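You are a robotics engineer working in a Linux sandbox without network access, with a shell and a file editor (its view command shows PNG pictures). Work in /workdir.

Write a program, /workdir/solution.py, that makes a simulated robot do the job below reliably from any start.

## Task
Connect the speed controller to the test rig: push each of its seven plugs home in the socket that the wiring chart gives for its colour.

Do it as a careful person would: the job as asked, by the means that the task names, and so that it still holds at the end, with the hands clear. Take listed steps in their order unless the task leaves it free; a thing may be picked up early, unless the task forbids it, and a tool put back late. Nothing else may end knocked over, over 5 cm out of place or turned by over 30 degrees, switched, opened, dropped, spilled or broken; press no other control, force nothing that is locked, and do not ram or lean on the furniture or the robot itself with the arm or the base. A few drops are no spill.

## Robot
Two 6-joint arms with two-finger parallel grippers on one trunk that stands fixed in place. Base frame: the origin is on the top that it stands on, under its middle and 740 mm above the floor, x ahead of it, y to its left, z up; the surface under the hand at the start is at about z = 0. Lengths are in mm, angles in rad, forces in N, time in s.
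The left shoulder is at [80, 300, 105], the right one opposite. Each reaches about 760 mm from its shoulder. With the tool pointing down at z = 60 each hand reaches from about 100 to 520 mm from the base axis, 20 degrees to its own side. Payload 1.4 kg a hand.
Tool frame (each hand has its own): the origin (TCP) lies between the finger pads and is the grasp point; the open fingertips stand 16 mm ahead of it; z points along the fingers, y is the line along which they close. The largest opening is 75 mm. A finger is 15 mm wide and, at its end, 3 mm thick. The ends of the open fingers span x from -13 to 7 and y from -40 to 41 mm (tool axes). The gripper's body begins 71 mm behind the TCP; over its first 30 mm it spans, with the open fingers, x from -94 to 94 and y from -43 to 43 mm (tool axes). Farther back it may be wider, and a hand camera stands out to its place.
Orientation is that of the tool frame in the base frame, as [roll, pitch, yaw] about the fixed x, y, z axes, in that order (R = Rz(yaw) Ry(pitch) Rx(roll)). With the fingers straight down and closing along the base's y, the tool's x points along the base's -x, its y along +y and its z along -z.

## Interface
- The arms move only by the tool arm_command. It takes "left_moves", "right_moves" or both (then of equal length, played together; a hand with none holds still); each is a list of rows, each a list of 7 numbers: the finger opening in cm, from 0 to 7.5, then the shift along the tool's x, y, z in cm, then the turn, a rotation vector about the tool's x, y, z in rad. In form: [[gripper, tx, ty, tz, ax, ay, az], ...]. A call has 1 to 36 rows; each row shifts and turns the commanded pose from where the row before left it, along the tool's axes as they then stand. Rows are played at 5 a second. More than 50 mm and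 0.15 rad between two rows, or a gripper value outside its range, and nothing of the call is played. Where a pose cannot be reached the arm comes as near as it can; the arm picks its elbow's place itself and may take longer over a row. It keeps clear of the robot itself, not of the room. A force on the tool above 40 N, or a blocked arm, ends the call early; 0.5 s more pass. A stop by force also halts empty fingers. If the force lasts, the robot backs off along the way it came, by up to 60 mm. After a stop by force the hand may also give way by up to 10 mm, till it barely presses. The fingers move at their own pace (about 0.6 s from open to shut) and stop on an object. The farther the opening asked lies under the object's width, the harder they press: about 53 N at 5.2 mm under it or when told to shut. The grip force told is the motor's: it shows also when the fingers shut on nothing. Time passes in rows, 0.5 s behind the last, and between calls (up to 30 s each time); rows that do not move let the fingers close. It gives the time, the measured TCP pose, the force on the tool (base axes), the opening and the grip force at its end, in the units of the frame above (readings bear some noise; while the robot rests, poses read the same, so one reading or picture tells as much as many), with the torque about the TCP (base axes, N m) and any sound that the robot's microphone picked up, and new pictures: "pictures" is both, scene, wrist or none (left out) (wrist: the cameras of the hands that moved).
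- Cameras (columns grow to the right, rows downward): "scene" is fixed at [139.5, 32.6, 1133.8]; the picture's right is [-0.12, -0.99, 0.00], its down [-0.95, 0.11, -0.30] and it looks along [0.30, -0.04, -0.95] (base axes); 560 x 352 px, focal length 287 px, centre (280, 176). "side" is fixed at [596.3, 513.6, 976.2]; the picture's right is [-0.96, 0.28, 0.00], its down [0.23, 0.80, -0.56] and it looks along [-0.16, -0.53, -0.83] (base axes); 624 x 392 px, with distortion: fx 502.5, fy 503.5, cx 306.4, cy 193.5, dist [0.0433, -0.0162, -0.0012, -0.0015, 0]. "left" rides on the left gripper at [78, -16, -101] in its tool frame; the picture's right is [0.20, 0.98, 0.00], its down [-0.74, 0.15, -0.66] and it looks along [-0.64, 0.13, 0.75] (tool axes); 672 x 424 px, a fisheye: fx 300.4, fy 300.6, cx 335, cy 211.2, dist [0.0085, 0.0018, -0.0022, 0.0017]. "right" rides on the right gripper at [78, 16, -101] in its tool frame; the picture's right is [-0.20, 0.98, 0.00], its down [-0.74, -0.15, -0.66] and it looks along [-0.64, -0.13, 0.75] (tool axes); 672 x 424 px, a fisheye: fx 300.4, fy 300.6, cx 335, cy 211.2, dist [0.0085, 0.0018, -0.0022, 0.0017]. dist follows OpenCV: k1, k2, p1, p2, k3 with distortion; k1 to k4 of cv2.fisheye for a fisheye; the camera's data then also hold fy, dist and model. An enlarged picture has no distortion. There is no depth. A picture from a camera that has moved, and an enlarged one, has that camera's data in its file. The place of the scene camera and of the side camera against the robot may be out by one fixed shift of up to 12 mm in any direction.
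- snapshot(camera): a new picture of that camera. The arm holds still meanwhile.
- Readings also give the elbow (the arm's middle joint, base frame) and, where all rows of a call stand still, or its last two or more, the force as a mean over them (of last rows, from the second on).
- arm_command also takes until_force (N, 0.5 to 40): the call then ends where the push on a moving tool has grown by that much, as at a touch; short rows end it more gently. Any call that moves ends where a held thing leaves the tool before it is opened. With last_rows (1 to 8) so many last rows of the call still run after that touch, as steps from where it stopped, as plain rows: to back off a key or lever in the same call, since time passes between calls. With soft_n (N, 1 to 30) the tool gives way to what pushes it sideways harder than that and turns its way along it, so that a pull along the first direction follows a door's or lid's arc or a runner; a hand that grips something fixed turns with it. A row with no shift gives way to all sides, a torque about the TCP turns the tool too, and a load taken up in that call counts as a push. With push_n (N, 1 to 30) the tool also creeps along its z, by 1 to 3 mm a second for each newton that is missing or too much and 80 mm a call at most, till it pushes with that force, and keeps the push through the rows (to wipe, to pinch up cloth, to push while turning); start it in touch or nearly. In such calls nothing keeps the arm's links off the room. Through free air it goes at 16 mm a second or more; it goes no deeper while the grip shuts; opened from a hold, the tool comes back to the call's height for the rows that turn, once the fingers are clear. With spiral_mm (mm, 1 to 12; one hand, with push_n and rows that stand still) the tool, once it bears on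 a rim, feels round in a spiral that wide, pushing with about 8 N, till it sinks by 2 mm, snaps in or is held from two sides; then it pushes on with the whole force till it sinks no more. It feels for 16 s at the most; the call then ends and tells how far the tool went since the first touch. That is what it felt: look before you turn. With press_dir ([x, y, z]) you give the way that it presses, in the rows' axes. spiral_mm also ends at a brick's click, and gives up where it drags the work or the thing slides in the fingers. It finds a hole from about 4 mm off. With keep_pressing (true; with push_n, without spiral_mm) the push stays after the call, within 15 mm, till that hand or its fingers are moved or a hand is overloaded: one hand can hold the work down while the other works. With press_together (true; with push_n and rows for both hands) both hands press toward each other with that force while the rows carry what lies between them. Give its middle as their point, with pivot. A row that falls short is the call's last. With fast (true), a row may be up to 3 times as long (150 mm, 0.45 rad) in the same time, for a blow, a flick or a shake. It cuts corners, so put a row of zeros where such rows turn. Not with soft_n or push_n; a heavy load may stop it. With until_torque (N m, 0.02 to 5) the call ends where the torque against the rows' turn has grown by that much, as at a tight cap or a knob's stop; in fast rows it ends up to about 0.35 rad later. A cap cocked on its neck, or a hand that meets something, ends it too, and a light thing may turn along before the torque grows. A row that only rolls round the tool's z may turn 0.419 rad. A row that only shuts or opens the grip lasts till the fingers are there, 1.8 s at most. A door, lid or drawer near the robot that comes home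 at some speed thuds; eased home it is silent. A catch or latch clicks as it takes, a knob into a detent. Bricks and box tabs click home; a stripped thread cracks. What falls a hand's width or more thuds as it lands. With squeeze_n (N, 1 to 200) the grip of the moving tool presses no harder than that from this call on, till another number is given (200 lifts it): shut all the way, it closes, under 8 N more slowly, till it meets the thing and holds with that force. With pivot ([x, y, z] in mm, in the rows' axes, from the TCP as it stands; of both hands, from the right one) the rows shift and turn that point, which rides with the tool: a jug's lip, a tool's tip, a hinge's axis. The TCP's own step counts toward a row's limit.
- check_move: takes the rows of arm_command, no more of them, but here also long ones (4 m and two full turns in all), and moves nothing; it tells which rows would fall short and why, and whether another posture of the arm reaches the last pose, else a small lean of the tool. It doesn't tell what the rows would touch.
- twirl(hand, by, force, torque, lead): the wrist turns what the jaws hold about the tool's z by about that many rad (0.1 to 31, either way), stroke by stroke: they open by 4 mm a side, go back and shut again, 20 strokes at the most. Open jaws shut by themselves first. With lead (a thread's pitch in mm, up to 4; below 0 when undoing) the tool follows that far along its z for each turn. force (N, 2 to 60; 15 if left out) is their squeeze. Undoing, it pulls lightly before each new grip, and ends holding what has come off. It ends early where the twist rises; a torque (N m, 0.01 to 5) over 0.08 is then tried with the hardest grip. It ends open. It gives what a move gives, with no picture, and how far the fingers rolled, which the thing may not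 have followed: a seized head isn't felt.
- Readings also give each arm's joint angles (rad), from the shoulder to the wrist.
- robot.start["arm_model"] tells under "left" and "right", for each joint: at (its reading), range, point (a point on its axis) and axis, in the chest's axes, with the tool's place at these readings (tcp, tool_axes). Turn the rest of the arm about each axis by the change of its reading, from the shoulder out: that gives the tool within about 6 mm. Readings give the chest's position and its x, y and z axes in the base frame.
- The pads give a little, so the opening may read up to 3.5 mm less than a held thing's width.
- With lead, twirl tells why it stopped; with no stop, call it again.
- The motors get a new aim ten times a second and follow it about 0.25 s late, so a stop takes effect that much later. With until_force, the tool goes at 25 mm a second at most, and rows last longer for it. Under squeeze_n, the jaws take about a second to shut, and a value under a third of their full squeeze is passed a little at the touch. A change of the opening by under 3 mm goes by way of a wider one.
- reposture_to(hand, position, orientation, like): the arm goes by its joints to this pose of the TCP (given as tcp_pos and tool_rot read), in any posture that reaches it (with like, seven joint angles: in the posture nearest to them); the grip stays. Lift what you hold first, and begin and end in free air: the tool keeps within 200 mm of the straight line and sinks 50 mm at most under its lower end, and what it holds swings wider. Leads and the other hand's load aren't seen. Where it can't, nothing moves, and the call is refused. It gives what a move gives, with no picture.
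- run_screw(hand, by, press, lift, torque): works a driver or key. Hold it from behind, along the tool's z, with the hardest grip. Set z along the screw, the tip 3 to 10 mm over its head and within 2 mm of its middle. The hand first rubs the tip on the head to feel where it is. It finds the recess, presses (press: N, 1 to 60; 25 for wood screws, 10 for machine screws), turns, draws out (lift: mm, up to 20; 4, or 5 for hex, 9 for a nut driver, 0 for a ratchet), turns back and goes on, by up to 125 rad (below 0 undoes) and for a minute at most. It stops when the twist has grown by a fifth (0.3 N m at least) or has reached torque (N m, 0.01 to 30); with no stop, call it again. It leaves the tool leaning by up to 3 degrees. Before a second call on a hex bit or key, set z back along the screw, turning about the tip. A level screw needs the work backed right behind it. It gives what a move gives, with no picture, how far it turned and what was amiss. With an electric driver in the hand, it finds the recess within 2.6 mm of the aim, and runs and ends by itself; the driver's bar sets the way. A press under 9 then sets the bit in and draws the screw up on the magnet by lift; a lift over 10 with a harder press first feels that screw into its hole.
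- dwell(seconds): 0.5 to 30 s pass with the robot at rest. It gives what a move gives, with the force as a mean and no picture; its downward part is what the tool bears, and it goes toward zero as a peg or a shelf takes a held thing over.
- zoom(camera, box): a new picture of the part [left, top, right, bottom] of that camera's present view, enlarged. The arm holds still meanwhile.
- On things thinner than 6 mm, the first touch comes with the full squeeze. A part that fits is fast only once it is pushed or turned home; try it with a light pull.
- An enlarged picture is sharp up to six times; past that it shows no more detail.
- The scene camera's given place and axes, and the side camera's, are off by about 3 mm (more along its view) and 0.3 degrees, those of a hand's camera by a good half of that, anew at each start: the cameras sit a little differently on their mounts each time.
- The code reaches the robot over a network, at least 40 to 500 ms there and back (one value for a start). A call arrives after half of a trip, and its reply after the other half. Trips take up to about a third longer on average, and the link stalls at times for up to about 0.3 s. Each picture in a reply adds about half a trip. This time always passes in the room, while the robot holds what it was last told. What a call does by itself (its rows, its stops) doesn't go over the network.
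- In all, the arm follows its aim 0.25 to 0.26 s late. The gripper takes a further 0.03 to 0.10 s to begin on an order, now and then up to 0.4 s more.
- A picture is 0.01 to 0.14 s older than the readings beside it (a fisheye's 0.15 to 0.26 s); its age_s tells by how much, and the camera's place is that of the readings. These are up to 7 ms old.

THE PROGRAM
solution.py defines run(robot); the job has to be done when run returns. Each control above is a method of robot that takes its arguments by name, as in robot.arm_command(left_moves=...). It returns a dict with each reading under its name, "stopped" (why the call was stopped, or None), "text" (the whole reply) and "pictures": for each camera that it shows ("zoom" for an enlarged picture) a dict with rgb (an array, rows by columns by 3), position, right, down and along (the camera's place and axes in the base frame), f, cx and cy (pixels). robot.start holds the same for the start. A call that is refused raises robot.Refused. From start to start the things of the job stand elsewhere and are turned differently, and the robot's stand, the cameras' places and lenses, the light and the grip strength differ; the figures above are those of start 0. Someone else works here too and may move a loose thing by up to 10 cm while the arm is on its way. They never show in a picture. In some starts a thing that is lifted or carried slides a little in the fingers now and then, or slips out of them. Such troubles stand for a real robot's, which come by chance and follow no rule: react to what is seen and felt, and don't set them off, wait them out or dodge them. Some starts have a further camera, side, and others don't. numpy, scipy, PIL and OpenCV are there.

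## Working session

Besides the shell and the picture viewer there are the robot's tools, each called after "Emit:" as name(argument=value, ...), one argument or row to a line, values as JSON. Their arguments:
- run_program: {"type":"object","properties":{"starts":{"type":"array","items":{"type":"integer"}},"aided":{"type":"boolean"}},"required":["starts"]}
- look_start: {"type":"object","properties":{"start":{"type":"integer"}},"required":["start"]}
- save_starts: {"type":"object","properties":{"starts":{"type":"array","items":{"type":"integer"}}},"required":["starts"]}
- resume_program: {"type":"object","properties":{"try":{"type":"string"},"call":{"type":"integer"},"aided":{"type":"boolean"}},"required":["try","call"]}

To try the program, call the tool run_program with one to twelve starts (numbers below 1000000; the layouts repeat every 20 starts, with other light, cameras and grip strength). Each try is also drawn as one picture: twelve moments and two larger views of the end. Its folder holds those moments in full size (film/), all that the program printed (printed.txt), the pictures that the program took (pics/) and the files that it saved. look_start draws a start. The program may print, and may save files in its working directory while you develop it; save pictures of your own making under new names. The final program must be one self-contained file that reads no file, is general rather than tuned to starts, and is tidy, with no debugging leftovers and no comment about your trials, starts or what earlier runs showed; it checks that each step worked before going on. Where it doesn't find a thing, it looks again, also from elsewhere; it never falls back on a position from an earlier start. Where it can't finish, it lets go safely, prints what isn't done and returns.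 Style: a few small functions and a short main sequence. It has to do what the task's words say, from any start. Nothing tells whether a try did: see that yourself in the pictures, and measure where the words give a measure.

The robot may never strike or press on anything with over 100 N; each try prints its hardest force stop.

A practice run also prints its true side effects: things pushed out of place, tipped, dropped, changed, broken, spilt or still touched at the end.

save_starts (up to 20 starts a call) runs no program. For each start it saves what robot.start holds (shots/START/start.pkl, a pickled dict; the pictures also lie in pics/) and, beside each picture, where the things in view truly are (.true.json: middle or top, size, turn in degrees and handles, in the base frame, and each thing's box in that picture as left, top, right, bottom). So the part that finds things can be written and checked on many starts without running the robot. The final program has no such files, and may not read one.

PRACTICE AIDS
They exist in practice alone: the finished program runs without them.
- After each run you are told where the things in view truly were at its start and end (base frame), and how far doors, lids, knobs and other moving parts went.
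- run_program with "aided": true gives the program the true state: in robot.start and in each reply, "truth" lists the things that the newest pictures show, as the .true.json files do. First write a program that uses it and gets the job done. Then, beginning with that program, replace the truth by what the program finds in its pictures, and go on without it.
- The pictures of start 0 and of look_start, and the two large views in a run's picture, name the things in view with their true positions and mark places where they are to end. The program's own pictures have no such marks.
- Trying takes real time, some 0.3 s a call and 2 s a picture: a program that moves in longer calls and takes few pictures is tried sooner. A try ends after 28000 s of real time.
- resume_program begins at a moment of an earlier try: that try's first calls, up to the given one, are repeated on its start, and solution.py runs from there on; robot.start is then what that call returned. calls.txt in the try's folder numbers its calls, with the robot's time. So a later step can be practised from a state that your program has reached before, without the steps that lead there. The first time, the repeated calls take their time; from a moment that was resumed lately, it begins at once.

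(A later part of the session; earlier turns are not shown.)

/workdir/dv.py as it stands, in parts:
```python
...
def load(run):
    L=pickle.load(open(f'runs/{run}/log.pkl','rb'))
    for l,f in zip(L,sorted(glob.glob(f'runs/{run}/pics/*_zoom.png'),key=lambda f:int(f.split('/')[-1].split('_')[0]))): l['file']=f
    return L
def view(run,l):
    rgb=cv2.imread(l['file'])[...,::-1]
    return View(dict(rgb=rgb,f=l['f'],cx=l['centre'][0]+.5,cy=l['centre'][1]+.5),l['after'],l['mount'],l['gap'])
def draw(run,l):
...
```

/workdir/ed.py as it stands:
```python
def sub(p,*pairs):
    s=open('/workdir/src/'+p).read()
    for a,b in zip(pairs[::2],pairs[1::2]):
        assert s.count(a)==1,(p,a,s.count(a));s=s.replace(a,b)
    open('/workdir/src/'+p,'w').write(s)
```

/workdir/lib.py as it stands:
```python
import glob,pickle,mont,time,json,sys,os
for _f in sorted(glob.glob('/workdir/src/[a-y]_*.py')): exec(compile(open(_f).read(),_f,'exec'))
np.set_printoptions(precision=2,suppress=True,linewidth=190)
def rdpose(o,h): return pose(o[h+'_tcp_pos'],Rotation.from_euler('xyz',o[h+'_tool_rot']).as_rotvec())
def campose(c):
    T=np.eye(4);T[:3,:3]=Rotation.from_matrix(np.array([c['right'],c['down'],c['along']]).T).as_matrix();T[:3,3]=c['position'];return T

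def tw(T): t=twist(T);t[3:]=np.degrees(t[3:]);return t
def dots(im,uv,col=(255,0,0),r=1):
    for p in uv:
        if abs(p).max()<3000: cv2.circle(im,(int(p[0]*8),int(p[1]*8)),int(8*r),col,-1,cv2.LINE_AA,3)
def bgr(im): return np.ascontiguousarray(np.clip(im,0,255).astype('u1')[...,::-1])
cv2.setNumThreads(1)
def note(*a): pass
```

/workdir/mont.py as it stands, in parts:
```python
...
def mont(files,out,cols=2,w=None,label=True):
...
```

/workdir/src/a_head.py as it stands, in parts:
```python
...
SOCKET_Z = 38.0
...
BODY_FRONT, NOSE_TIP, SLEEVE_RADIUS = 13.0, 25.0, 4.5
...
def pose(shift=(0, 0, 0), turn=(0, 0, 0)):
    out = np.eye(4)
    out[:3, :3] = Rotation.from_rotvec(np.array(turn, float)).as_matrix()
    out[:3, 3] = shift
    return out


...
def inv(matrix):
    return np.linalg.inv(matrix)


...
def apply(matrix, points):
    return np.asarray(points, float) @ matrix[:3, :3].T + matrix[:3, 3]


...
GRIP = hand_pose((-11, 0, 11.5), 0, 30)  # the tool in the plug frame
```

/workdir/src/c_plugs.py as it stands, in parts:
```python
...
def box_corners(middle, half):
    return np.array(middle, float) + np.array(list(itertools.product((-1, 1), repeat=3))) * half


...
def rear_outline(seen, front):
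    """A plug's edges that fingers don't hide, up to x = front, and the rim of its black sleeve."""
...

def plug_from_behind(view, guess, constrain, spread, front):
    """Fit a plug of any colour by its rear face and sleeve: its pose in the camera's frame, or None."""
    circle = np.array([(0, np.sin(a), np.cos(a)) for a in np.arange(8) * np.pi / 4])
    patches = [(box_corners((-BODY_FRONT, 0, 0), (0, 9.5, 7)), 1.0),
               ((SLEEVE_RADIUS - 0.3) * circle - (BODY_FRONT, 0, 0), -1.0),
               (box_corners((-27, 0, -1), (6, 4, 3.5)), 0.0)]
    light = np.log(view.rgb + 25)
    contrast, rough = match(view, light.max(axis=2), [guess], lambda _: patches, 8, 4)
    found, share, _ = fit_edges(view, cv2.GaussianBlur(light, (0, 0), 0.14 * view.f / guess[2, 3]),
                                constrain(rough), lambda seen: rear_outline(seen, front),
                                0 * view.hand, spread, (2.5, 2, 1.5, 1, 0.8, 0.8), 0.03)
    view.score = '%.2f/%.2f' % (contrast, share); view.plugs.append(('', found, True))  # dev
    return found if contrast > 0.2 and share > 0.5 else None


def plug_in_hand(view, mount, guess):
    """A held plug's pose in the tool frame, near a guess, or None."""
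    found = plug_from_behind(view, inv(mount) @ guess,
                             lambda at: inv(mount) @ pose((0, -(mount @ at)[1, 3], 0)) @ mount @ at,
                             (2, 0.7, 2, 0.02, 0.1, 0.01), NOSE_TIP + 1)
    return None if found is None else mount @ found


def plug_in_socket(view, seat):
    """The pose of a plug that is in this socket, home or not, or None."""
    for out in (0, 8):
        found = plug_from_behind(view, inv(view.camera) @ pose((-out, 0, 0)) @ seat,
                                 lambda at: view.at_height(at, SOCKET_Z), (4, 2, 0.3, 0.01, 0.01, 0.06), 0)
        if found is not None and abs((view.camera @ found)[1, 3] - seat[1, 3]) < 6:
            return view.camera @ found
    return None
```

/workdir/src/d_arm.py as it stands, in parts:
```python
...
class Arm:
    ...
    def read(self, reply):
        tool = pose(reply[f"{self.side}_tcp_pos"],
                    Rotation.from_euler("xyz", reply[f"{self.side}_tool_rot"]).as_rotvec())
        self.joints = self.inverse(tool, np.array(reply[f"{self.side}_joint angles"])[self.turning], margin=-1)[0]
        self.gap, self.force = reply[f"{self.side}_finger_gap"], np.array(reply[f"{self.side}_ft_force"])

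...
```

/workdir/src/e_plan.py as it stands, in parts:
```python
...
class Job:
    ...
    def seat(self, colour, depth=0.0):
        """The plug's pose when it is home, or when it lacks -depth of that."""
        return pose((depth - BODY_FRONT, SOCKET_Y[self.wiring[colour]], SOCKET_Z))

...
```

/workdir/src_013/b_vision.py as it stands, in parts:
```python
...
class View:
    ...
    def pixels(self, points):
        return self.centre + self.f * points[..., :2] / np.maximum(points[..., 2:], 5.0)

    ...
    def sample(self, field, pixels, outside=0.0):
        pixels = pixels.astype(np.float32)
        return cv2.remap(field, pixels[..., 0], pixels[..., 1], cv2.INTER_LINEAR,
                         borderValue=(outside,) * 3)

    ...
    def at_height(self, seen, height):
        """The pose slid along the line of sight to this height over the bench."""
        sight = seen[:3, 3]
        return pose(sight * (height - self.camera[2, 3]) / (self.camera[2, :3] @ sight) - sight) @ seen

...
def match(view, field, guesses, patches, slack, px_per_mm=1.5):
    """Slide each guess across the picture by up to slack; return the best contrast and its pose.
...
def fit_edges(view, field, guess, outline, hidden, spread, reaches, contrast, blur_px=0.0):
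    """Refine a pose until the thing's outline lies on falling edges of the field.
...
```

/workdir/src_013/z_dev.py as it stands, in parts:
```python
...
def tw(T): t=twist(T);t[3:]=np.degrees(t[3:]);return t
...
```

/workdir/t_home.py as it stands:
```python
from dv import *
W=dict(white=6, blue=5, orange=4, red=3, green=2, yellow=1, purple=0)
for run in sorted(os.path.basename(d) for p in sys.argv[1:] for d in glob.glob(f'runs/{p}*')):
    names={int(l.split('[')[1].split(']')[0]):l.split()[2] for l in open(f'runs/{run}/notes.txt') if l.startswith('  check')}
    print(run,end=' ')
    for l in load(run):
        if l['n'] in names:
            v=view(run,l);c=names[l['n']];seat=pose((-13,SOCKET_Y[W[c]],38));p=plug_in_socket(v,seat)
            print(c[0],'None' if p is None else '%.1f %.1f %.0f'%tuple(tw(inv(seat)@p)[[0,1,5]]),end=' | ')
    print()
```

View /workdir/v/c.png

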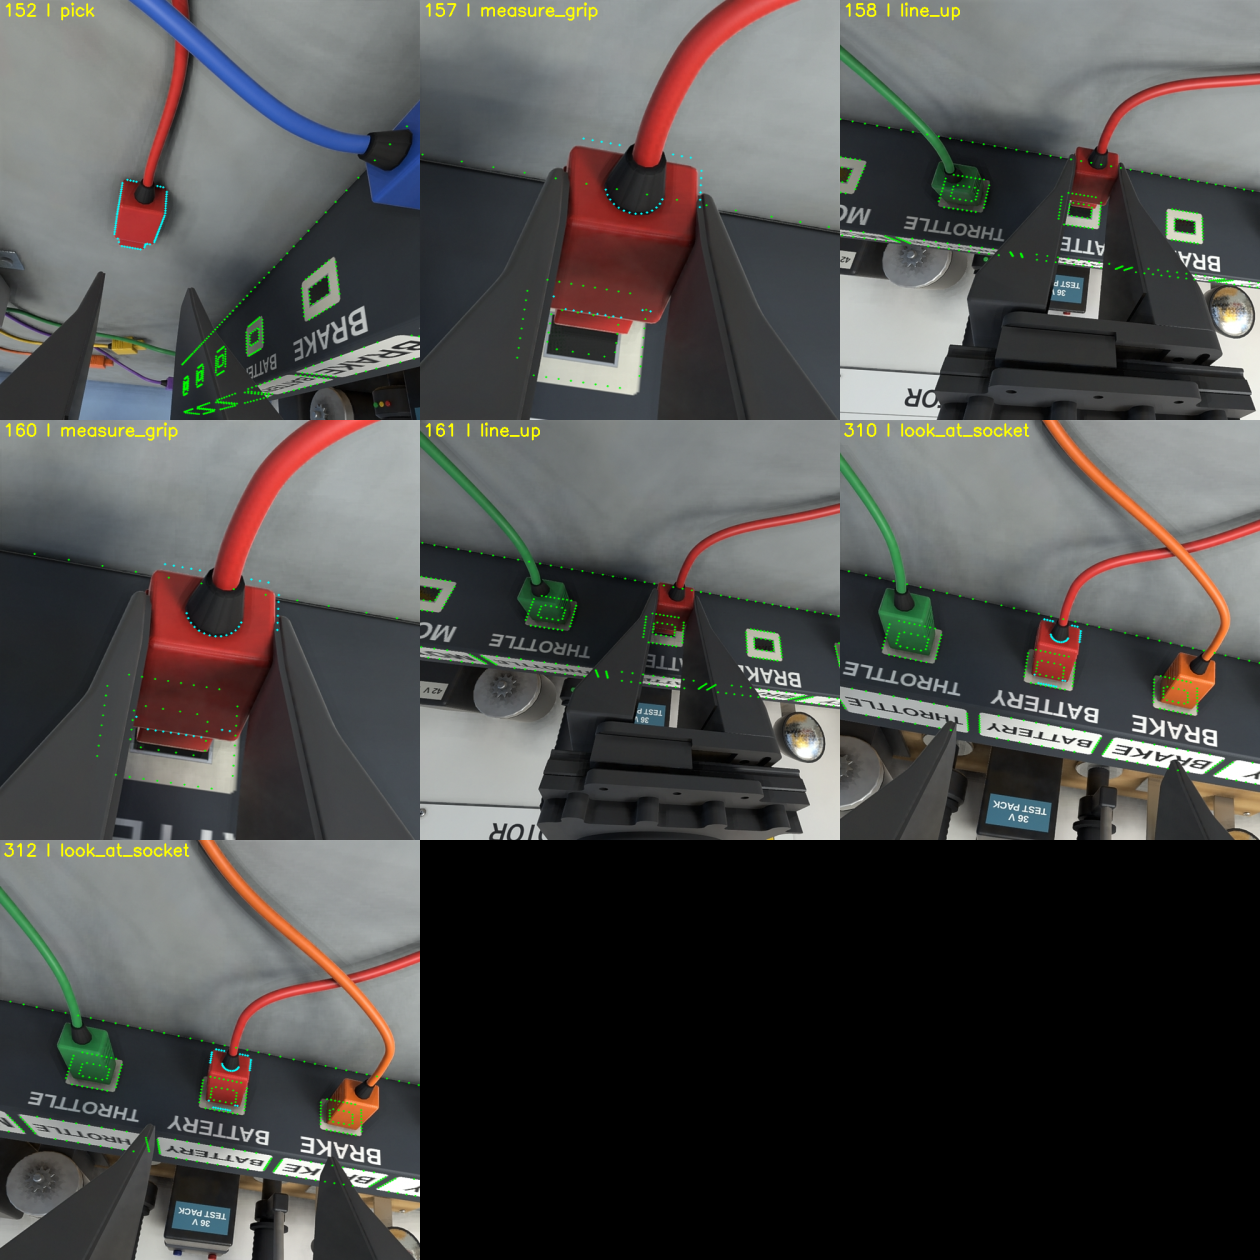

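```bash
cd /workdir && cat t_hand.py; cat > t_h2.py <<'EOF'
from dv import *
ims=[]
for run,n in (('013_start27',157),('013_start36',80),('013_start22',None),('013_start27',318)):
    l=[l for l in load(run) if l['n']==n or n is None and l['fn'][-1]=='measure_grip'][0]
    v=view(run,l);im=draw(run,l);c=v.pixels(l['notes']['plugs'][0][1][:3,3][None])[0].astype(int)
    ims.append(im[max(0,c[1]-230):c[1]+170,c[0]-160:c[0]+160])
mont.mont(ims,'v/a.png',4,320)
print(im.shape)
EOF
python t_h2.py
```

```text
from dv import *
GRIP = hand_pose((-11,0,11.5),0,30)
ims=[];V=[(run,i,l,view(run,l)) for run in ('010_start0','010_start2') for i,l in enumerate([l for l in load(run) if l['fn'][-1]=='in_hand'])]
for run,i,l,v in V:
        g=plug_in_hand(v,l['mount'],inv(GRIP));old=apply(GRIP@l['mount']@l['notes']['plug'],(25,0,0))
        if i%5==0: print('\n',run[-1],l['notes']['colour'][:3],end=' ')
        print('(%.2f)'%v.score[1],'None' if g is None else 'x%.1f p%.1f y%.1f z%.1f'%(*tw(GRIP@g)[[0,4]],*apply(GRIP@g,(25,0,0))[1:]),'[%.1f]'%old[2],end=' | ')
        if i%5 in ((0,3) if run[-1]=='0' else (1,4)):
            im=cv2.imread(l['file'])
            if g is not None: s=inv(l['mount'])@g;dots(im,v.pixels(apply(s,held_outline(s)[0])),(0,255,255) if l['notes']['colour']!='yellow' else (255,0,0),2)
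            ims.append(im[150:560,130:540])
mont.mont(ims,'v/a.png',6,266)
(672, 672, 3)
```

```bash
cd /workdir && ls -la v/a.png t_h2.py && grep -n "def feel_in\|def push_home\|def is_home\|def bench_maps" src/*.py
```

```text
-rw-r--r-- 1 agent agent    418 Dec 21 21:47 t_h2.py
-rw-r--r-- 1 agent agent 606064 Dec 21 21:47 v/a.png
src/e_plan.py:111:def bench_maps(view, colour, plug):
src/f_steps.py:80:def is_home(plug, seat):
src/f_steps.py:202:def feel_in(job, arm, colour, grip):
src/f_steps.py:213:def push_home(job, arm, colour, grip):
```

View /workdir/v/a.png

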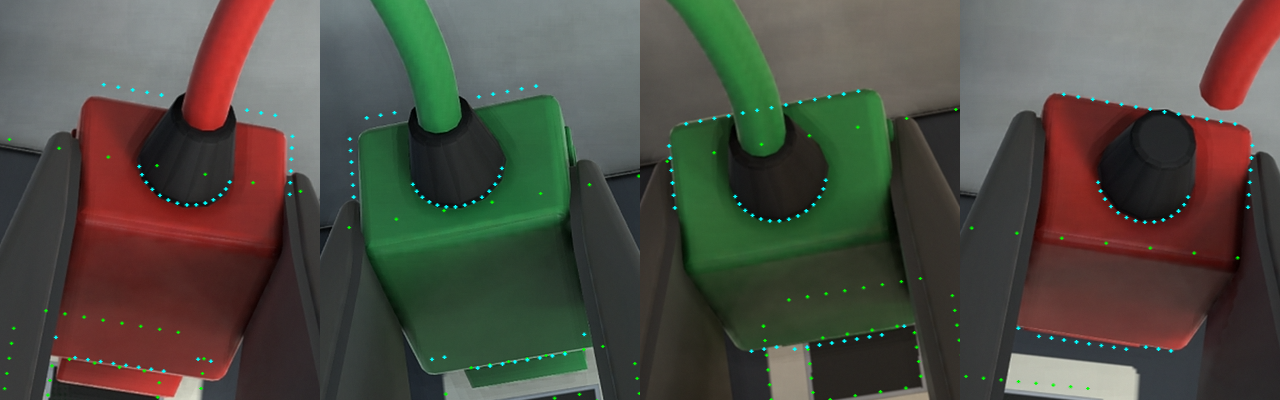

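```bash
cd /workdir && cat > /tmp/e.py <<'EOF'
from ed import sub
s=open('src/c_plugs.py').read()
i=s.index('def plug_from_behind')
s=s[:i]+'''def plug_from_behind(view, guesses, constrain, spread, front):
    """Fit a plug of any colour by its rear face and sleeve: its pose in the camera's frame, or None."""
    circle = np.array([(0, np.sin(a), np.cos(a)) for a in np.arange(8) * np.pi / 4])
    patches = [(box_corners((-BODY_FRONT, 0, 0), (0, 9.5, 7)), 1.0),
               ((SLEEVE_RADIUS - 0.3) * circle - (BODY_FRONT, 0, 0), -1.0),
               (box_corners((-27, 0, -1), (6, 4, 3.5)), 0.0)]
    light, best = np.log(view.rgb + 25), (0.55, None)
    smooth = cv2.GaussianBlur(light, (0, 0), 0.14 * view.f / guesses[0][2, 3])
    view.score = ''  # dev
    for guess in guesses:
        contrast, rough = match(view, light.max(axis=2), [guess], lambda _: patches, 8, 4)
        found, share, _ = fit_edges(view, smooth, constrain(rough), lambda seen: rear_outline(seen, front),
                                    0 * view.hand, spread, (2.5, 2, 1.5, 1, 0.8, 0.8), 0.03)
        view.score += '%.2f/%.2f,' % (contrast, share)  # dev
        if contrast > 0.2 and share > best[0]:
            best = (share + 0.08, found)
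    if best[1] is not None: view.plugs.append(('', best[1], True))  # dev
    return best[1]


def plug_in_hand(view, mount, guess):
    """A held plug's pose in the tool frame, near a guess but maybe tipped by its lead's pull, or None."""
    guesses = [inv(mount) @ guess @ pose(turn=(0, pitch, 0)) for pitch in (0, -0.15, 0.15, -0.3, 0.3)]
    found = plug_from_behind(view, guesses, lambda at: inv(mount) @ pose((0, -(mount @ at)[1, 3], 0)) @ mount @ at,
                             (2, 0.7, 2, 0.02, 0.1, 0.01), NOSE_TIP + 1)
    return None if found is None else mount @ found


def plug_in_socket(view, seat):
    """The pose of a plug that is in this socket, home or not, or None."""
    guesses = [inv(view.camera) @ pose((-out, 0, 0)) @ seat for out in (0, 8)]
    found = plug_from_behind(view, guesses, lambda at: view.at_height(at, SOCKET_Z),
                             (4, 2, 0.3, 0.01, 0.01, 0.06), 0)
    inside = found is not None and abs((view.camera @ found)[1, 3] - seat[1, 3]) < 6
    return view.camera @ found if inside else None
'''
open('src/c_plugs.py','w').write(s)
EOF
python /tmp/e.py; cat > t_hand.py <<'EOF'
from dv import *
ims=[];A=[]
for run in sorted(os.path.basename(d) for p in sys.argv[1:] for d in glob.glob(f'runs/{p}*')):
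    for l in load(run):
        if l['fn'][-1]!='measure_grip': continue
        v=view(run,l);g=plug_in_hand(v,l['mount'],inv(GRIP));P=l['notes']['plugs']
        old=tw(GRIP@l['mount']@P[0][1]) if P else np.zeros(6)
        new=None if g is None else tw(GRIP@g)
        if g is not None: A.append(new)
        if g is None or abs(new-old)[[0,2,4]].max()>1 or abs(new[4])>4:
            print(run,l['n'],v.score,old[[0,1,2,4]].round(1),None if g is None else new[[0,1,2,4]].round(1))
            im=cv2.imread(l['file']);s=inv(l['mount'])@(inv(GRIP) if g is None else g)
            if g is not None: dots(im,v.pixels(apply(s,rear_outline(s,26)[0])),(255,255,0),2)
            c=v.pixels(s[:3,3][None])[0].astype(int);im=im[max(0,c[1]-230):c[1]+170,max(0,c[0]-160):c[0]+160].copy()
            cv2.putText(im,run[-2:]+' %d'%l['n'],(5,25),0,.9,(0,255,255),2);ims.append(im)
A=np.array(A);print(len(A),A.mean(0),A.std(0))
mont.mont(ims[:18],'v/a.png',6,210)
EOF
time python t_hand.py 013
```

```text
013_start22 167 1.14/0.69,1.12/0.78,1.14/0.61,1.03/0.54,1.15/0.54, [-0.5  0.5  0.3  1.4] [-0.6  0.5  1.5 -3.1]
013_start25 184 1.07/0.72,1.06/0.88,1.08/0.74,0.99/0.63,1.09/0.33, [0.5 0.1 1.  1. ] [ 0.4  0.1  1.7 -2.2]
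013_start27 66 0.94/0.76,0.93/0.90,0.95/0.37,0.86/0.72,0.96/0.33, [-0.2  0.4  0.8 -0.8] [-0.3  0.5  1.1 -2.5]
013_start27 157 0.89/0.56,0.87/0.54,0.90/0.26,0.80/0.71,0.93/0.22, [-0.2 -0.1 -0.8 -6.2] [  1.1   0.1   2.4 -22. ]
013_start27 160 0.97/0.56,0.96/0.54,0.98/0.50,0.89/0.97,0.99/0.28, [-0.1 -0.  -0.7 -6.6] [  1.7   0.1  -0.2 -11.9]
013_start27 168 0.96/0.56,0.94/0.56,0.97/0.46,0.87/0.90,0.99/0.26, [-0.2  0.  -0.6 -6.7] [  1.7   0.1  -0.2 -11.2]
013_start27 172 0.95/0.56,0.97/0.56,0.94/0.41,0.91/0.68,0.95/0.33, [-0.1 -0.  -0.7 -6.7] [  0.8   0.1   1.5 -17.3]
013_start27 333 0.86/0.80,0.84/0.78,0.89/0.72,0.79/0.54,0.94/0.28, [2.5 0.2 0.1 0.4] [1.3 0.  0.8 0.4]
013_start27 343 0.88/0.80,0.86/0.68,0.90/0.72,0.81/0.62,0.96/0.30, [ 3.   0.2 -0.1  0.2] [ 1.6  0.   0.6 -0. ]
013_start27 347 0.91/0.85,0.89/0.59,0.92/0.74,0.84/0.45,0.96/0.59, [2.4 0.2 0.2 0.1] [1.3 0.  0.7 0.4]
013_start28 160 1.02/0.96,0.98/0.54,1.02/0.81,0.95/0.56,1.05/0.43, [-0.8  0.5  1.8  5.1] [-0.8  0.5  1.8  5.1]
013_start28 163 1.01/0.93,0.96/0.60,1.02/0.80,0.94/0.49,1.05/0.50, [-1.2  0.4  1.9  5.6] [-0.7  0.5  1.8  5. ]
013_start31 183 1.09/0.98,1.02/0.59,1.11/0.98,0.99/0.63,1.11/0.74, [-1.  -0.4  1.7  7.3] [-1.  -0.4  1.7  7.3]
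013_start31 186 1.02/0.80,0.98/0.57,1.06/0.83,0.90/0.45,1.08/0.80, [-2.3 -0.2  2.4  7.1] [-1.3 -0.4  2.   6.7]
013_start35 143 0.92/0.89,0.89/0.51,0.93/0.89,0.84/0.51,0.95/0.39, [-0.1  0.5  1.6  4. ] [-0.1  0.5  1.6  4. ]
013_start35 192 1.05/0.76,1.03/0.85,1.05/0.76,0.95/0.51,1.07/0.59, [0.3 0.5 0.8 0.9] [-0.4  0.4  2.1 -3.7]
013_start36 80 0.68/0.51,0.65/0.74,0.70/0.28,0.59/0.68,0.63/0.28, [-1.3 -0.1 -3.5 -3.8] [ 0.2  0.1 -2.9 -7.2]
013_start36 83 0.75/0.54,0.73/0.87,0.76/0.35,0.66/0.76,0.66/0.37, [-1.2  0.1 -3.5 -3.7] [ 0.7 -0.  -3.2 -8.2]
013_start37 90 0.77/0.69,0.76/0.82,0.77/0.69,0.71/0.74,0.76/0.33, [ 0.6  0.  -3.2  0.2] [ 0.2  0.1 -2.  -3.7]
013_start38 255 1.16/0.69,1.14/0.59,1.15/0.69,1.04/0.47,1.15/0.70, [-3.2  0.4 -1.7  1.7] [-1.6  0.7 -2.4  1.5]
013_start39 212 1.27/0.50,1.25/0.46,1.28/0.37,1.15/0.61,1.30/0.33, [0.7 0.1 0.6 0.8] [  1.5   0.2   4.6 -16.6]
013_start39 227 1.31/0.46,1.29/0.54,1.31/0.50,1.18/0.45,1.32/0.59, [-0.2  0.2  0.6  2.9] [-1.6  0.1 -4.5 24.6]
013_start39 246 1.28/0.44,1.27/0.49,1.27/0.31,1.15/0.47,1.27/0.52, [-0.3  0.3 -0.3  2.2] None
013_start39 307 1.08/0.93,1.00/0.51,1.10/0.93,0.99/0.58,1.12/0.78, [-1.6  0.4  1.9  9. ] [-1.6  0.4  1.9  9. ]
013_start39 311 0.99/0.87,0.91/0.53,1.01/0.87,0.91/0.47,1.05/0.65, [-2.2  0.3  2.2  9.3] [-1.3  0.5  1.8  9. ]
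208 [-0.31  0.09  0.64 -0.02  0.62 -0.01] [0.79 0.28 1.26 0.25 3.56 0.06]
real	1m46.538s
user	1m43.545s
sys	0m0.418s
```

View /workdir/v/a.png

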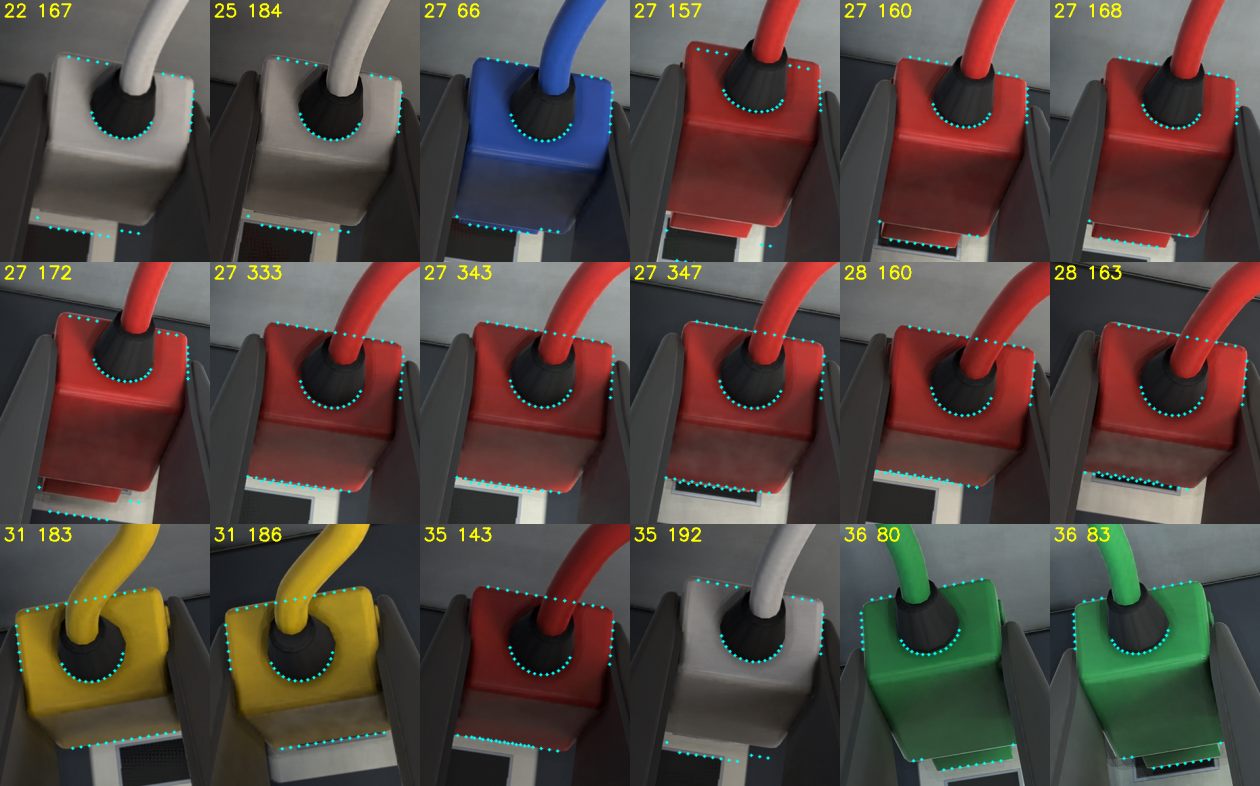

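```bash
cd /workdir && cat > /tmp/e.py <<'EOF'
from ed import sub
s=open('src/c_plugs.py').read()
i=s.index('def plug_from_behind')
s=s[:i]+'''def plug_from_behind(view, guess, constrain, spread, front):
    """Fit a plug of any colour by its rear face and sleeve: its pose in the camera's frame, or None."""
    circle = np.array([(0, np.sin(a), np.cos(a)) for a in np.arange(8) * np.pi / 4])
    patches = [(box_corners((-BODY_FRONT, 0, 0), (0, 9.5, 7)), 1.0),
               ((SLEEVE_RADIUS - 0.3) * circle - (BODY_FRONT, 0, 0), -1.0),
               (box_corners((-27, 0, -1), (6, 4, 3.5)), 0.0)]
    light = np.log(view.rgb + 25)
    contrast, rough = match(view, light.max(axis=2), [guess], lambda _: patches, 8, 4)
    smooth = cv2.GaussianBlur(light, (0, 0), 0.14 * view.f / guess[2, 3])
    found, share, _ = fit_edges(view, smooth, constrain(rough, smooth), lambda seen: rear_outline(seen, front),
                                0 * view.hand, spread, (2, 1.5, 1.5, 1, 0.8, 0.8), 0.03)
    view.score = '%.2f/%.2f' % (contrast, share); view.plugs.append(('', found, True))  # dev
    return found if contrast > 0.2 and share > 0.5 else None


def tipped(view, field, seen):
    """The pose tipped about the rear face, so that the top face ends where it is seen to end."""
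    hinge, rim = pose((-BODY_FRONT, 0, 0)), np.linspace((12, -5, 8), (12, 5, 8), 9)
    poses = [seen @ hinge @ pose(turn=(0, pitch, 0)) @ inv(hinge) for pitch in np.arange(0.25, -0.4, -0.01)]
    profile = view.sample(field, np.array([view.pixels(apply(at, rim)) for at in poses]))
    change = np.median(np.linalg.norm(profile[2:] - profile[:-2], axis=2), axis=1)
    view.change = change  # dev
    return poses[(change > 0.07).argmax() + 2] if change.max() > 0.07 else seen


def plug_in_hand(view, mount, guess):
    """A held plug's pose in the tool frame, or None.  Its lead's pull may have tipped it."""
    def between_fingers(seen, field):
        return tipped(view, field, inv(mount) @ pose((0, -(mount @ seen)[1, 3], 0)) @ mount @ seen)

    found = plug_from_behind(view, inv(mount) @ guess, between_fingers, (2, 0.7, 2, 0.02, 0.1, 0.01), NOSE_TIP + 1)
    return None if found is None else mount @ found


def plug_in_socket(view, seat):
    """The pose of a plug that is in this socket, home or not, or None."""
    for out in (0, 8):
        found = plug_from_behind(view, inv(view.camera) @ pose((-out, 0, 0)) @ seat,
                                 lambda seen, _: view.at_height(seen, SOCKET_Z), (4, 2, 0.3, 0.01, 0.01, 0.06), 0)
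        if found is not None and abs((view.camera @ found)[1, 3] - seat[1, 3]) < 6:
            return view.camera @ found
    return None
'''
open('src/c_plugs.py','w').write(s)
EOF
python /tmp/e.py; sed -i "s/        if g is not None: A.append(new)/        if g is not None: A.append(new)\n        k=(v.change>0.07).argmax();Q.append((v.change[:max(1,k-3)].max(),v.change[k:k+5].max(),float(v.score.split('\/')[1])))/; s/^ims=\[\];A=\[\]/ims=[];A=[];Q=[]/; s/^A=np.array(A);/print(np.percentile(Q,(0,2,10,50,90,98,100),axis=0).T.round(3));A=np.array(A);/; s/ or abs(new\[4\])>4:/:/" t_hand.py; time python t_hand.py 013
```

```text
013_start25 184 1.07/0.63 [0.5 0.1 1.  1. ] [ 0.3  0.1 -1.2  9.1]
013_start27 157 0.89/0.62 [-0.2 -0.1 -0.8 -6.2] [ -0.7  -0.1   0.7 -11.4]
013_start27 160 0.97/0.69 [-0.1 -0.  -0.7 -6.6] [ -0.1  -0.    0.6 -11.4]
013_start27 168 0.96/0.62 [-0.2  0.  -0.6 -6.7] [ -0.8  -0.1   0.7 -10.8]
013_start27 172 0.95/0.69 [-0.1 -0.  -0.7 -6.7] [  0.   -0.    0.4 -10.8]
013_start27 333 0.86/0.76 [2.5 0.2 0.1 0.4] [ 1.2 -0.1  0.8  0.7]
013_start27 343 0.88/0.83 [ 3.   0.2 -0.1  0.2] [ 1.3 -0.   0.7  0.6]
013_start31 45 0.95/0.72 [-0.6  0.2  0.7  1. ] [ 0.3  0.4 -0.8  5.2]
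013_start31 253 1.18/0.89 [-2.9  0.1  1.3  2.8] [-1.5  0.4  0.6  2.6]
013_start33 142 0.88/0.57 [ 0.1 -0.   1.3  2. ] [ 1.4  0.1 -0.7  9.8]
013_start33 174 1.04/0.57 [ 0.  -0.   1.1  0.6] [ 0.3 -0.1 -1.3  9.1]
013_start33 200 1.08/0.65 [0.4 0.3 1.2 0.3] [ 0.1  0.3 -0.8  8.6]
013_start34 157 1.05/0.59 [-0.1 -0.1  1.4 -0.2] [ 0.  -0.1 -0.9  8.1]
013_start36 80 0.68/0.59 [-1.3 -0.1 -3.5 -3.8] [-1.4  0.  -2.4 -7.4]
013_start36 83 0.75/0.92 [-1.2  0.1 -3.5 -3.7] [-0.1  0.1 -2.9 -8.1]
013_start36 248 1.12/0.65 [0.4 0.3 1.2 1.4] [ 0.4  0.2 -1.1  9.6]
013_start37 90 0.77/0.69 [ 0.6  0.  -3.2  0.2] [-0.4  0.1 -2.8  0.4]
013_start37 156 1.10/0.65 [ 0.  -0.1 -0.1  1.1] [-0.4 -0.  -2.   8.8]
013_start37 166 1.08/0.63 [-0.4 -0.1  0.1  1.2] [-0.2 -0.1 -2.2  9.2]
013_start37 192 1.07/0.65 [0.6 0.1 1.3 0.6] [ 0.5  0.1 -0.9  9.3]
013_start38 255 1.16/0.67 [-3.2  0.4 -1.7  1.7] [-1.5  0.7 -2.5  1.5]
013_start39 187 1.09/0.61 [-0.4 -0.3  1.   1. ] [-0.1 -0.3 -1.2  8.9]
013_start39 212 1.27/0.48 [0.7 0.1 0.6 0.8] None
013_start39 227 1.31/0.57 [-0.2  0.2  0.6  2.9] [-0.7  0.2 -3.6 19.6]
013_start39 246 1.28/0.39 [-0.3  0.3 -0.3  2.2] None
013_start39 358 1.18/0.63 [0.  0.3 0.7 2. ] [-0.1  0.3 -1.1  8.9]
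[[0.02 0.02 0.03 0.04 0.06 0.07 0.08]
 [0.07 0.07 0.11 0.81 1.34 1.62 1.75]
 [0.39 0.57 0.65 0.8  0.92 0.96 0.98]]
207 [-0.3   0.09  0.46 -0.01  1.34 -0.01] [0.73 0.28 1.25 0.25 3.25 0.07]
real	0m35.866s
user	0m35.509s
sys	0m0.440s
```

```bash
cd /workdir && cat > t_h3.py <<'EOF'
from dv import *
C=[('25',184),('31',45),('33',142),('33',174),('37',156),('39',187),('27',157),('27',160),('36',80),('22',167),('35',192),('31',183),('39',212),('39',227),('39',246),('39',358)]
ims=[]
for r,n in C:
    run='013_start'+r;l=[l for l in load(run) if l['n']==n][0];v=view(run,l);plug_in_hand(v,l['mount'],inv(GRIP))
    print(r,n,' '.join('%d'%x for x in (100*v.change[:50])))
    if r in('39','33') :
        s=inv(l['mount'])@inv(GRIP);c=v.pixels(s[:3,3][None])[0].astype(int);ims.append(cv2.imread(l['file'])[max(0,c[1]-230):c[1]+170,max(0,c[0]-160):c[0]+160].copy())
mont.mont(ims,'v/a.png',7,180)
EOF
python t_h3.py
```

```text
25 184 2 3 4 5 6 6 7 4 4 3 1 1 1 2 2 3 3 2 3 8 23 31 31 25 10 2 0 2 14 25 37 85 114 61 12 0 1 1 1 1 0 1 1 1 1 0 0 0 1 1
31 45 2 2 1 1 1 2 1 2 3 4 5 9 9 8 4 2 2 2 3 14 26 6 80 132 91 25 3 3 8 9 10 11 11 13 18 27 73 141 141 70 9 6 13 13 5 1 0 1 1 0
33 142 4 3 2 4 7 10 8 6 5 5 2 2 2 2 3 4 28 102 112 44 6 4 10 14 17 28 72 137 161 89 7 9 13 13 3 1 1 2 1 1 1 1 0 0 0 0 0 1 1 0
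33 174 2 4 5 5 6 8 6 4 2 2 2 2 2 2 1 2 2 2 2 8 16 42 112 87 25 5 0 3 6 6 6 5 6 3 3 2 2 1 1 2 2 1 1 1 0 1 1 0 1 1
37 156 1 2 2 3 4 6 7 6 4 3 3 3 2 2 2 1 2 2 5 30 65 55 20 51 111 117 47 2 6 6 5 1 0 0 0 0 0 0 0 0 0 0 0 0 0 0 0 0 0 0
39 187 2 2 3 4 5 7 6 4 3 1 1 1 2 2 2 2 2 3 7 25 54 60 35 7 20 33 65 122 110 35 2 3 1 1 1 2 0 0 1 1 1 1 0 1 2 1 0 1 1 1
27 157 1 2 3 3 3 2 2 1 2 2 2 3 4 6 5 5 4 3 2 2 2 1 1 1 1 0 0 0 0 1 1 1 1 0 0 1 1 1 1 1 1 2 18 39 21 29 30 8 4 3
27 160 3 3 2 2 2 1 2 2 2 1 2 3 4 5 5 4 3 2 1 1 1 1 1 1 0 1 1 1 1 1 1 1 1 1 1 1 1 1 1 1 1 3 20 40 15 33 29 7 6 6
36 80 2 2 1 1 1 1 1 1 1 1 1 2 2 2 2 1 1 0 0 0 0 1 0 0 0 1 0 0 0 0 0 0 0 1 0 0 6 26 20 29 42 13 2 2 3 4 4 5 6 10
22 167 2 1 2 3 4 4 4 5 6 4 3 2 1 2 2 2 2 2 2 6 18 29 37 31 20 5 0 0 2 1 3 13 22 45 95 110 63 15 1 1 1 1 1 0 0 1 0 0 0 0
35 192 2 3 5 5 5 5 5 4 3 2 1 1 2 3 3 3 3 2 3 9 23 35 36 22 10 1 1 0 4 4 5 4 5 20 28 57 111 97 38 5 0 0 0 0 0 0 0 1 0 0
31 183 6 5 3 3 2 2 20 56 57 15 29 59 125 130 53 5 3 1 1 0 1 2 6 4 5 3 1 2 3 1 1 1 1 1 1 1 1 1 0 0 0 1 2 16 68 114 91 37 20 25
39 212 7 6 6 6 5 8 6 6 9 10 5 6 8 8 8 9 7 13 16 18 22 21 24 23 25 24 20 18 12 16 10 17 23 19 13 21 13 24 21 28 10 4 3 3 2 2 2 1 1 2
39 227 7 7 7 7 5 6 7 9 7 9 11 10 13 12 16 15 16 16 19 13 18 19 18 17 17 16 10 12 9 12 14 15 9 13 17 16 12 15 28 30 18 6 3 5 3 3 0 3 3 3
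39 246 4 2 2 2 3 3 4 3 3 4 5 4 4 3 7 6 7 13 10 8 16 20 16 22 23 19 22 8 11 9 8 6 6 5 5 7 10 11 12 15 21 26 41 51 55 13 16 85 102 58
39 358 3 3 4 5 6 8 8 5 3 3 2 2 3 3 3 4 5 5 20 42 46 27 8 1 1 5 4 17 27 38 51 39 34 29 21 21 22 21 21 22 19 15 21 18 22 24 25 29 30 31
```

View /workdir/v/a.png

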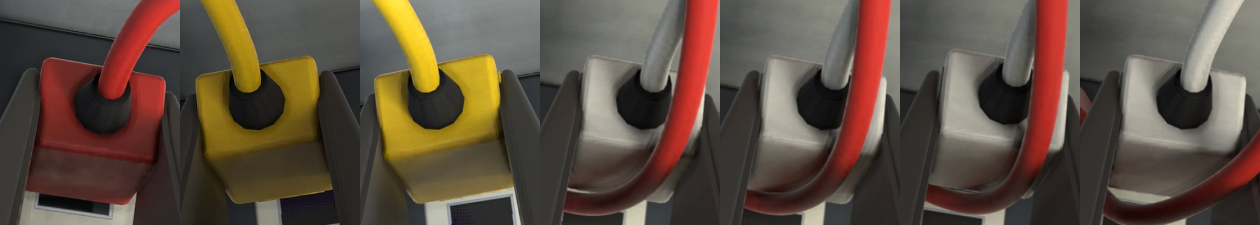

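```bash
cd /workdir && python - <<'EOF'
from ed import sub
sub('c_plugs.py','''    view.change = change  # dev
    return poses[(change > 0.07).argmax() + 2] if change.max() > 0.07 else seen
''','''    view.change = change  # dev
    return poses[(change > 0.14).argmax() + 2] if change.max() > 0.14 else seen
''')
EOF
sed -i 's/v.change>0.07/v.change>0.14/; s/^mont.mont(ims\[:18\],.v.a.png.,6,210)/mont.mont(ims[:18],"v\/b.png",6,210)/' t_hand.py; python t_hand.py 012 013 | cut -c1-120; python t_home.py 013_start34 013_start27 013_start36
```

```text
012_start22 943 1.17/0.78 [-3.1  0.2  0.8  2. ] [-1.7  0.5  0.2  1.8]
012_start22 950 1.15/0.83 [-2.9  0.2  0.9  1.6] [-1.7  0.5  0.2  2. ]
012_start22 953 1.17/0.78 [-3.2  0.1  0.9  2. ] [-1.9  0.5  0.3  1.8]
012_start24 219 1.09/0.81 [-2.7 -0.   1.8  3.7] [-0.8 -0.4  1.   3.2]
012_start24 231 1.06/0.93 [-2.1 -0.2  1.4  4. ] [-0.9 -0.4  0.9  3.9]
012_start24 234 1.08/0.83 [-3.  -0.   1.8  4.1] [-1.  -0.4  1.   3.7]
012_start24 273 1.09/0.93 [-2.  -0.   2.1  1.1] [-1.  -0.2  1.6  0.7]
012_start24 277 1.12/0.96 [-2.9  0.1  2.4  0.9] [-1.8 -0.1  1.9  0.7]
012_start26 62 0.99/0.69 [ 1.5  0.1 -3.3  1.3] [ 0.2 -0.1 -2.8  1.4]
012_start31 187 0.79/0.78 [-1.7 -0.1  1.4  0.8] [-0.7 -0.2  1.   0.6]
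013_start27 157 0.89/0.62 [-0.2 -0.1 -0.8 -6.2] [ -0.7  -0.1   0.7 -11.4]
013_start27 160 0.97/0.69 [-0.1 -0.  -0.7 -6.6] [ -0.1  -0.    0.6 -11.4]
013_start27 168 0.96/0.62 [-0.2  0.  -0.6 -6.7] [ -0.8  -0.1   0.7 -10.8]
013_start27 172 0.95/0.67 [-0.1 -0.  -0.7 -6.7] [ -0.2  -0.1   0.5 -10.8]
013_start27 333 0.86/0.76 [2.5 0.2 0.1 0.4] [ 1.2 -0.1  0.8  0.7]
013_start27 343 0.88/0.83 [ 3.   0.2 -0.1  0.2] [ 1.4 -0.   0.7  0.5]
013_start27 347 0.91/0.76 [2.4 0.2 0.2 0.1] [1.4 0.  0.7 0.4]
013_start31 253 1.18/0.93 [-2.9  0.1  1.3  2.8] [-1.9  0.3  0.8  2.6]
013_start36 80 0.68/0.59 [-1.3 -0.1 -3.5 -3.8] [-1.4  0.  -2.4 -7.4]
013_start36 83 0.75/0.92 [-1.2  0.1 -3.5 -3.7] [-0.1  0.1 -2.9 -8.1]
013_start37 90 0.77/0.69 [ 0.6  0.  -3.2  0.2] [-0.4  0.1 -2.8  0.4]
013_start38 255 1.16/0.67 [-3.2  0.4 -1.7  1.7] [-1.5  0.7 -2.5  1.5]
013_start39 212 1.27/0.50 [0.7 0.1 0.6 0.8] None
013_start39 227 1.31/0.35 [-0.2  0.2  0.6  2.9] None
013_start39 246 1.28/0.43 [-0.3  0.3 -0.3  2.2] None
[[0.02 0.03 0.03 0.04 0.08 0.09 0.13]
 [0.2  0.3  0.46 0.85 1.36 1.62 1.75]
 [0.35 0.62 0.71 0.82 0.93 0.94 0.98]]
368 [-0.38  0.06  0.57 -0.02  0.89 -0.01] [0.71 0.27 1.13 0.25 1.85 0.06]
013_start27 p -0.2 -0.1 -1 | y -0.2 0.1 -1 | g -0.6 0.1 -1 | r -2.5 0.2 -0 | r -2.6 0.3 -0 | o -0.2 -0.0 -0 | b -0.3 0.1 0 | w -0.4 0.3 0 | 
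013_start34 p -0.1 -0.1 -0 | y -0.2 0.2 -1 | g -0.6 -0.2 -0 | r -0.5 0.2 0 | o -2.0 3.5 -1 | o -2.0 3.5 -1 | b -0.1 0.1 0 | w -0.2 0.1 0 | 
013_start36 p -0.3 0.1 -0 | y -0.2 0.3 -0 | g -2.1 -0.2 0 | g -2.1 -0.5 -0 | r -0.4 0.3 0 | o -0.3 -0.0 -0 | b 0.0 0.3 0 | w -0.1 0.1 0 | 
```

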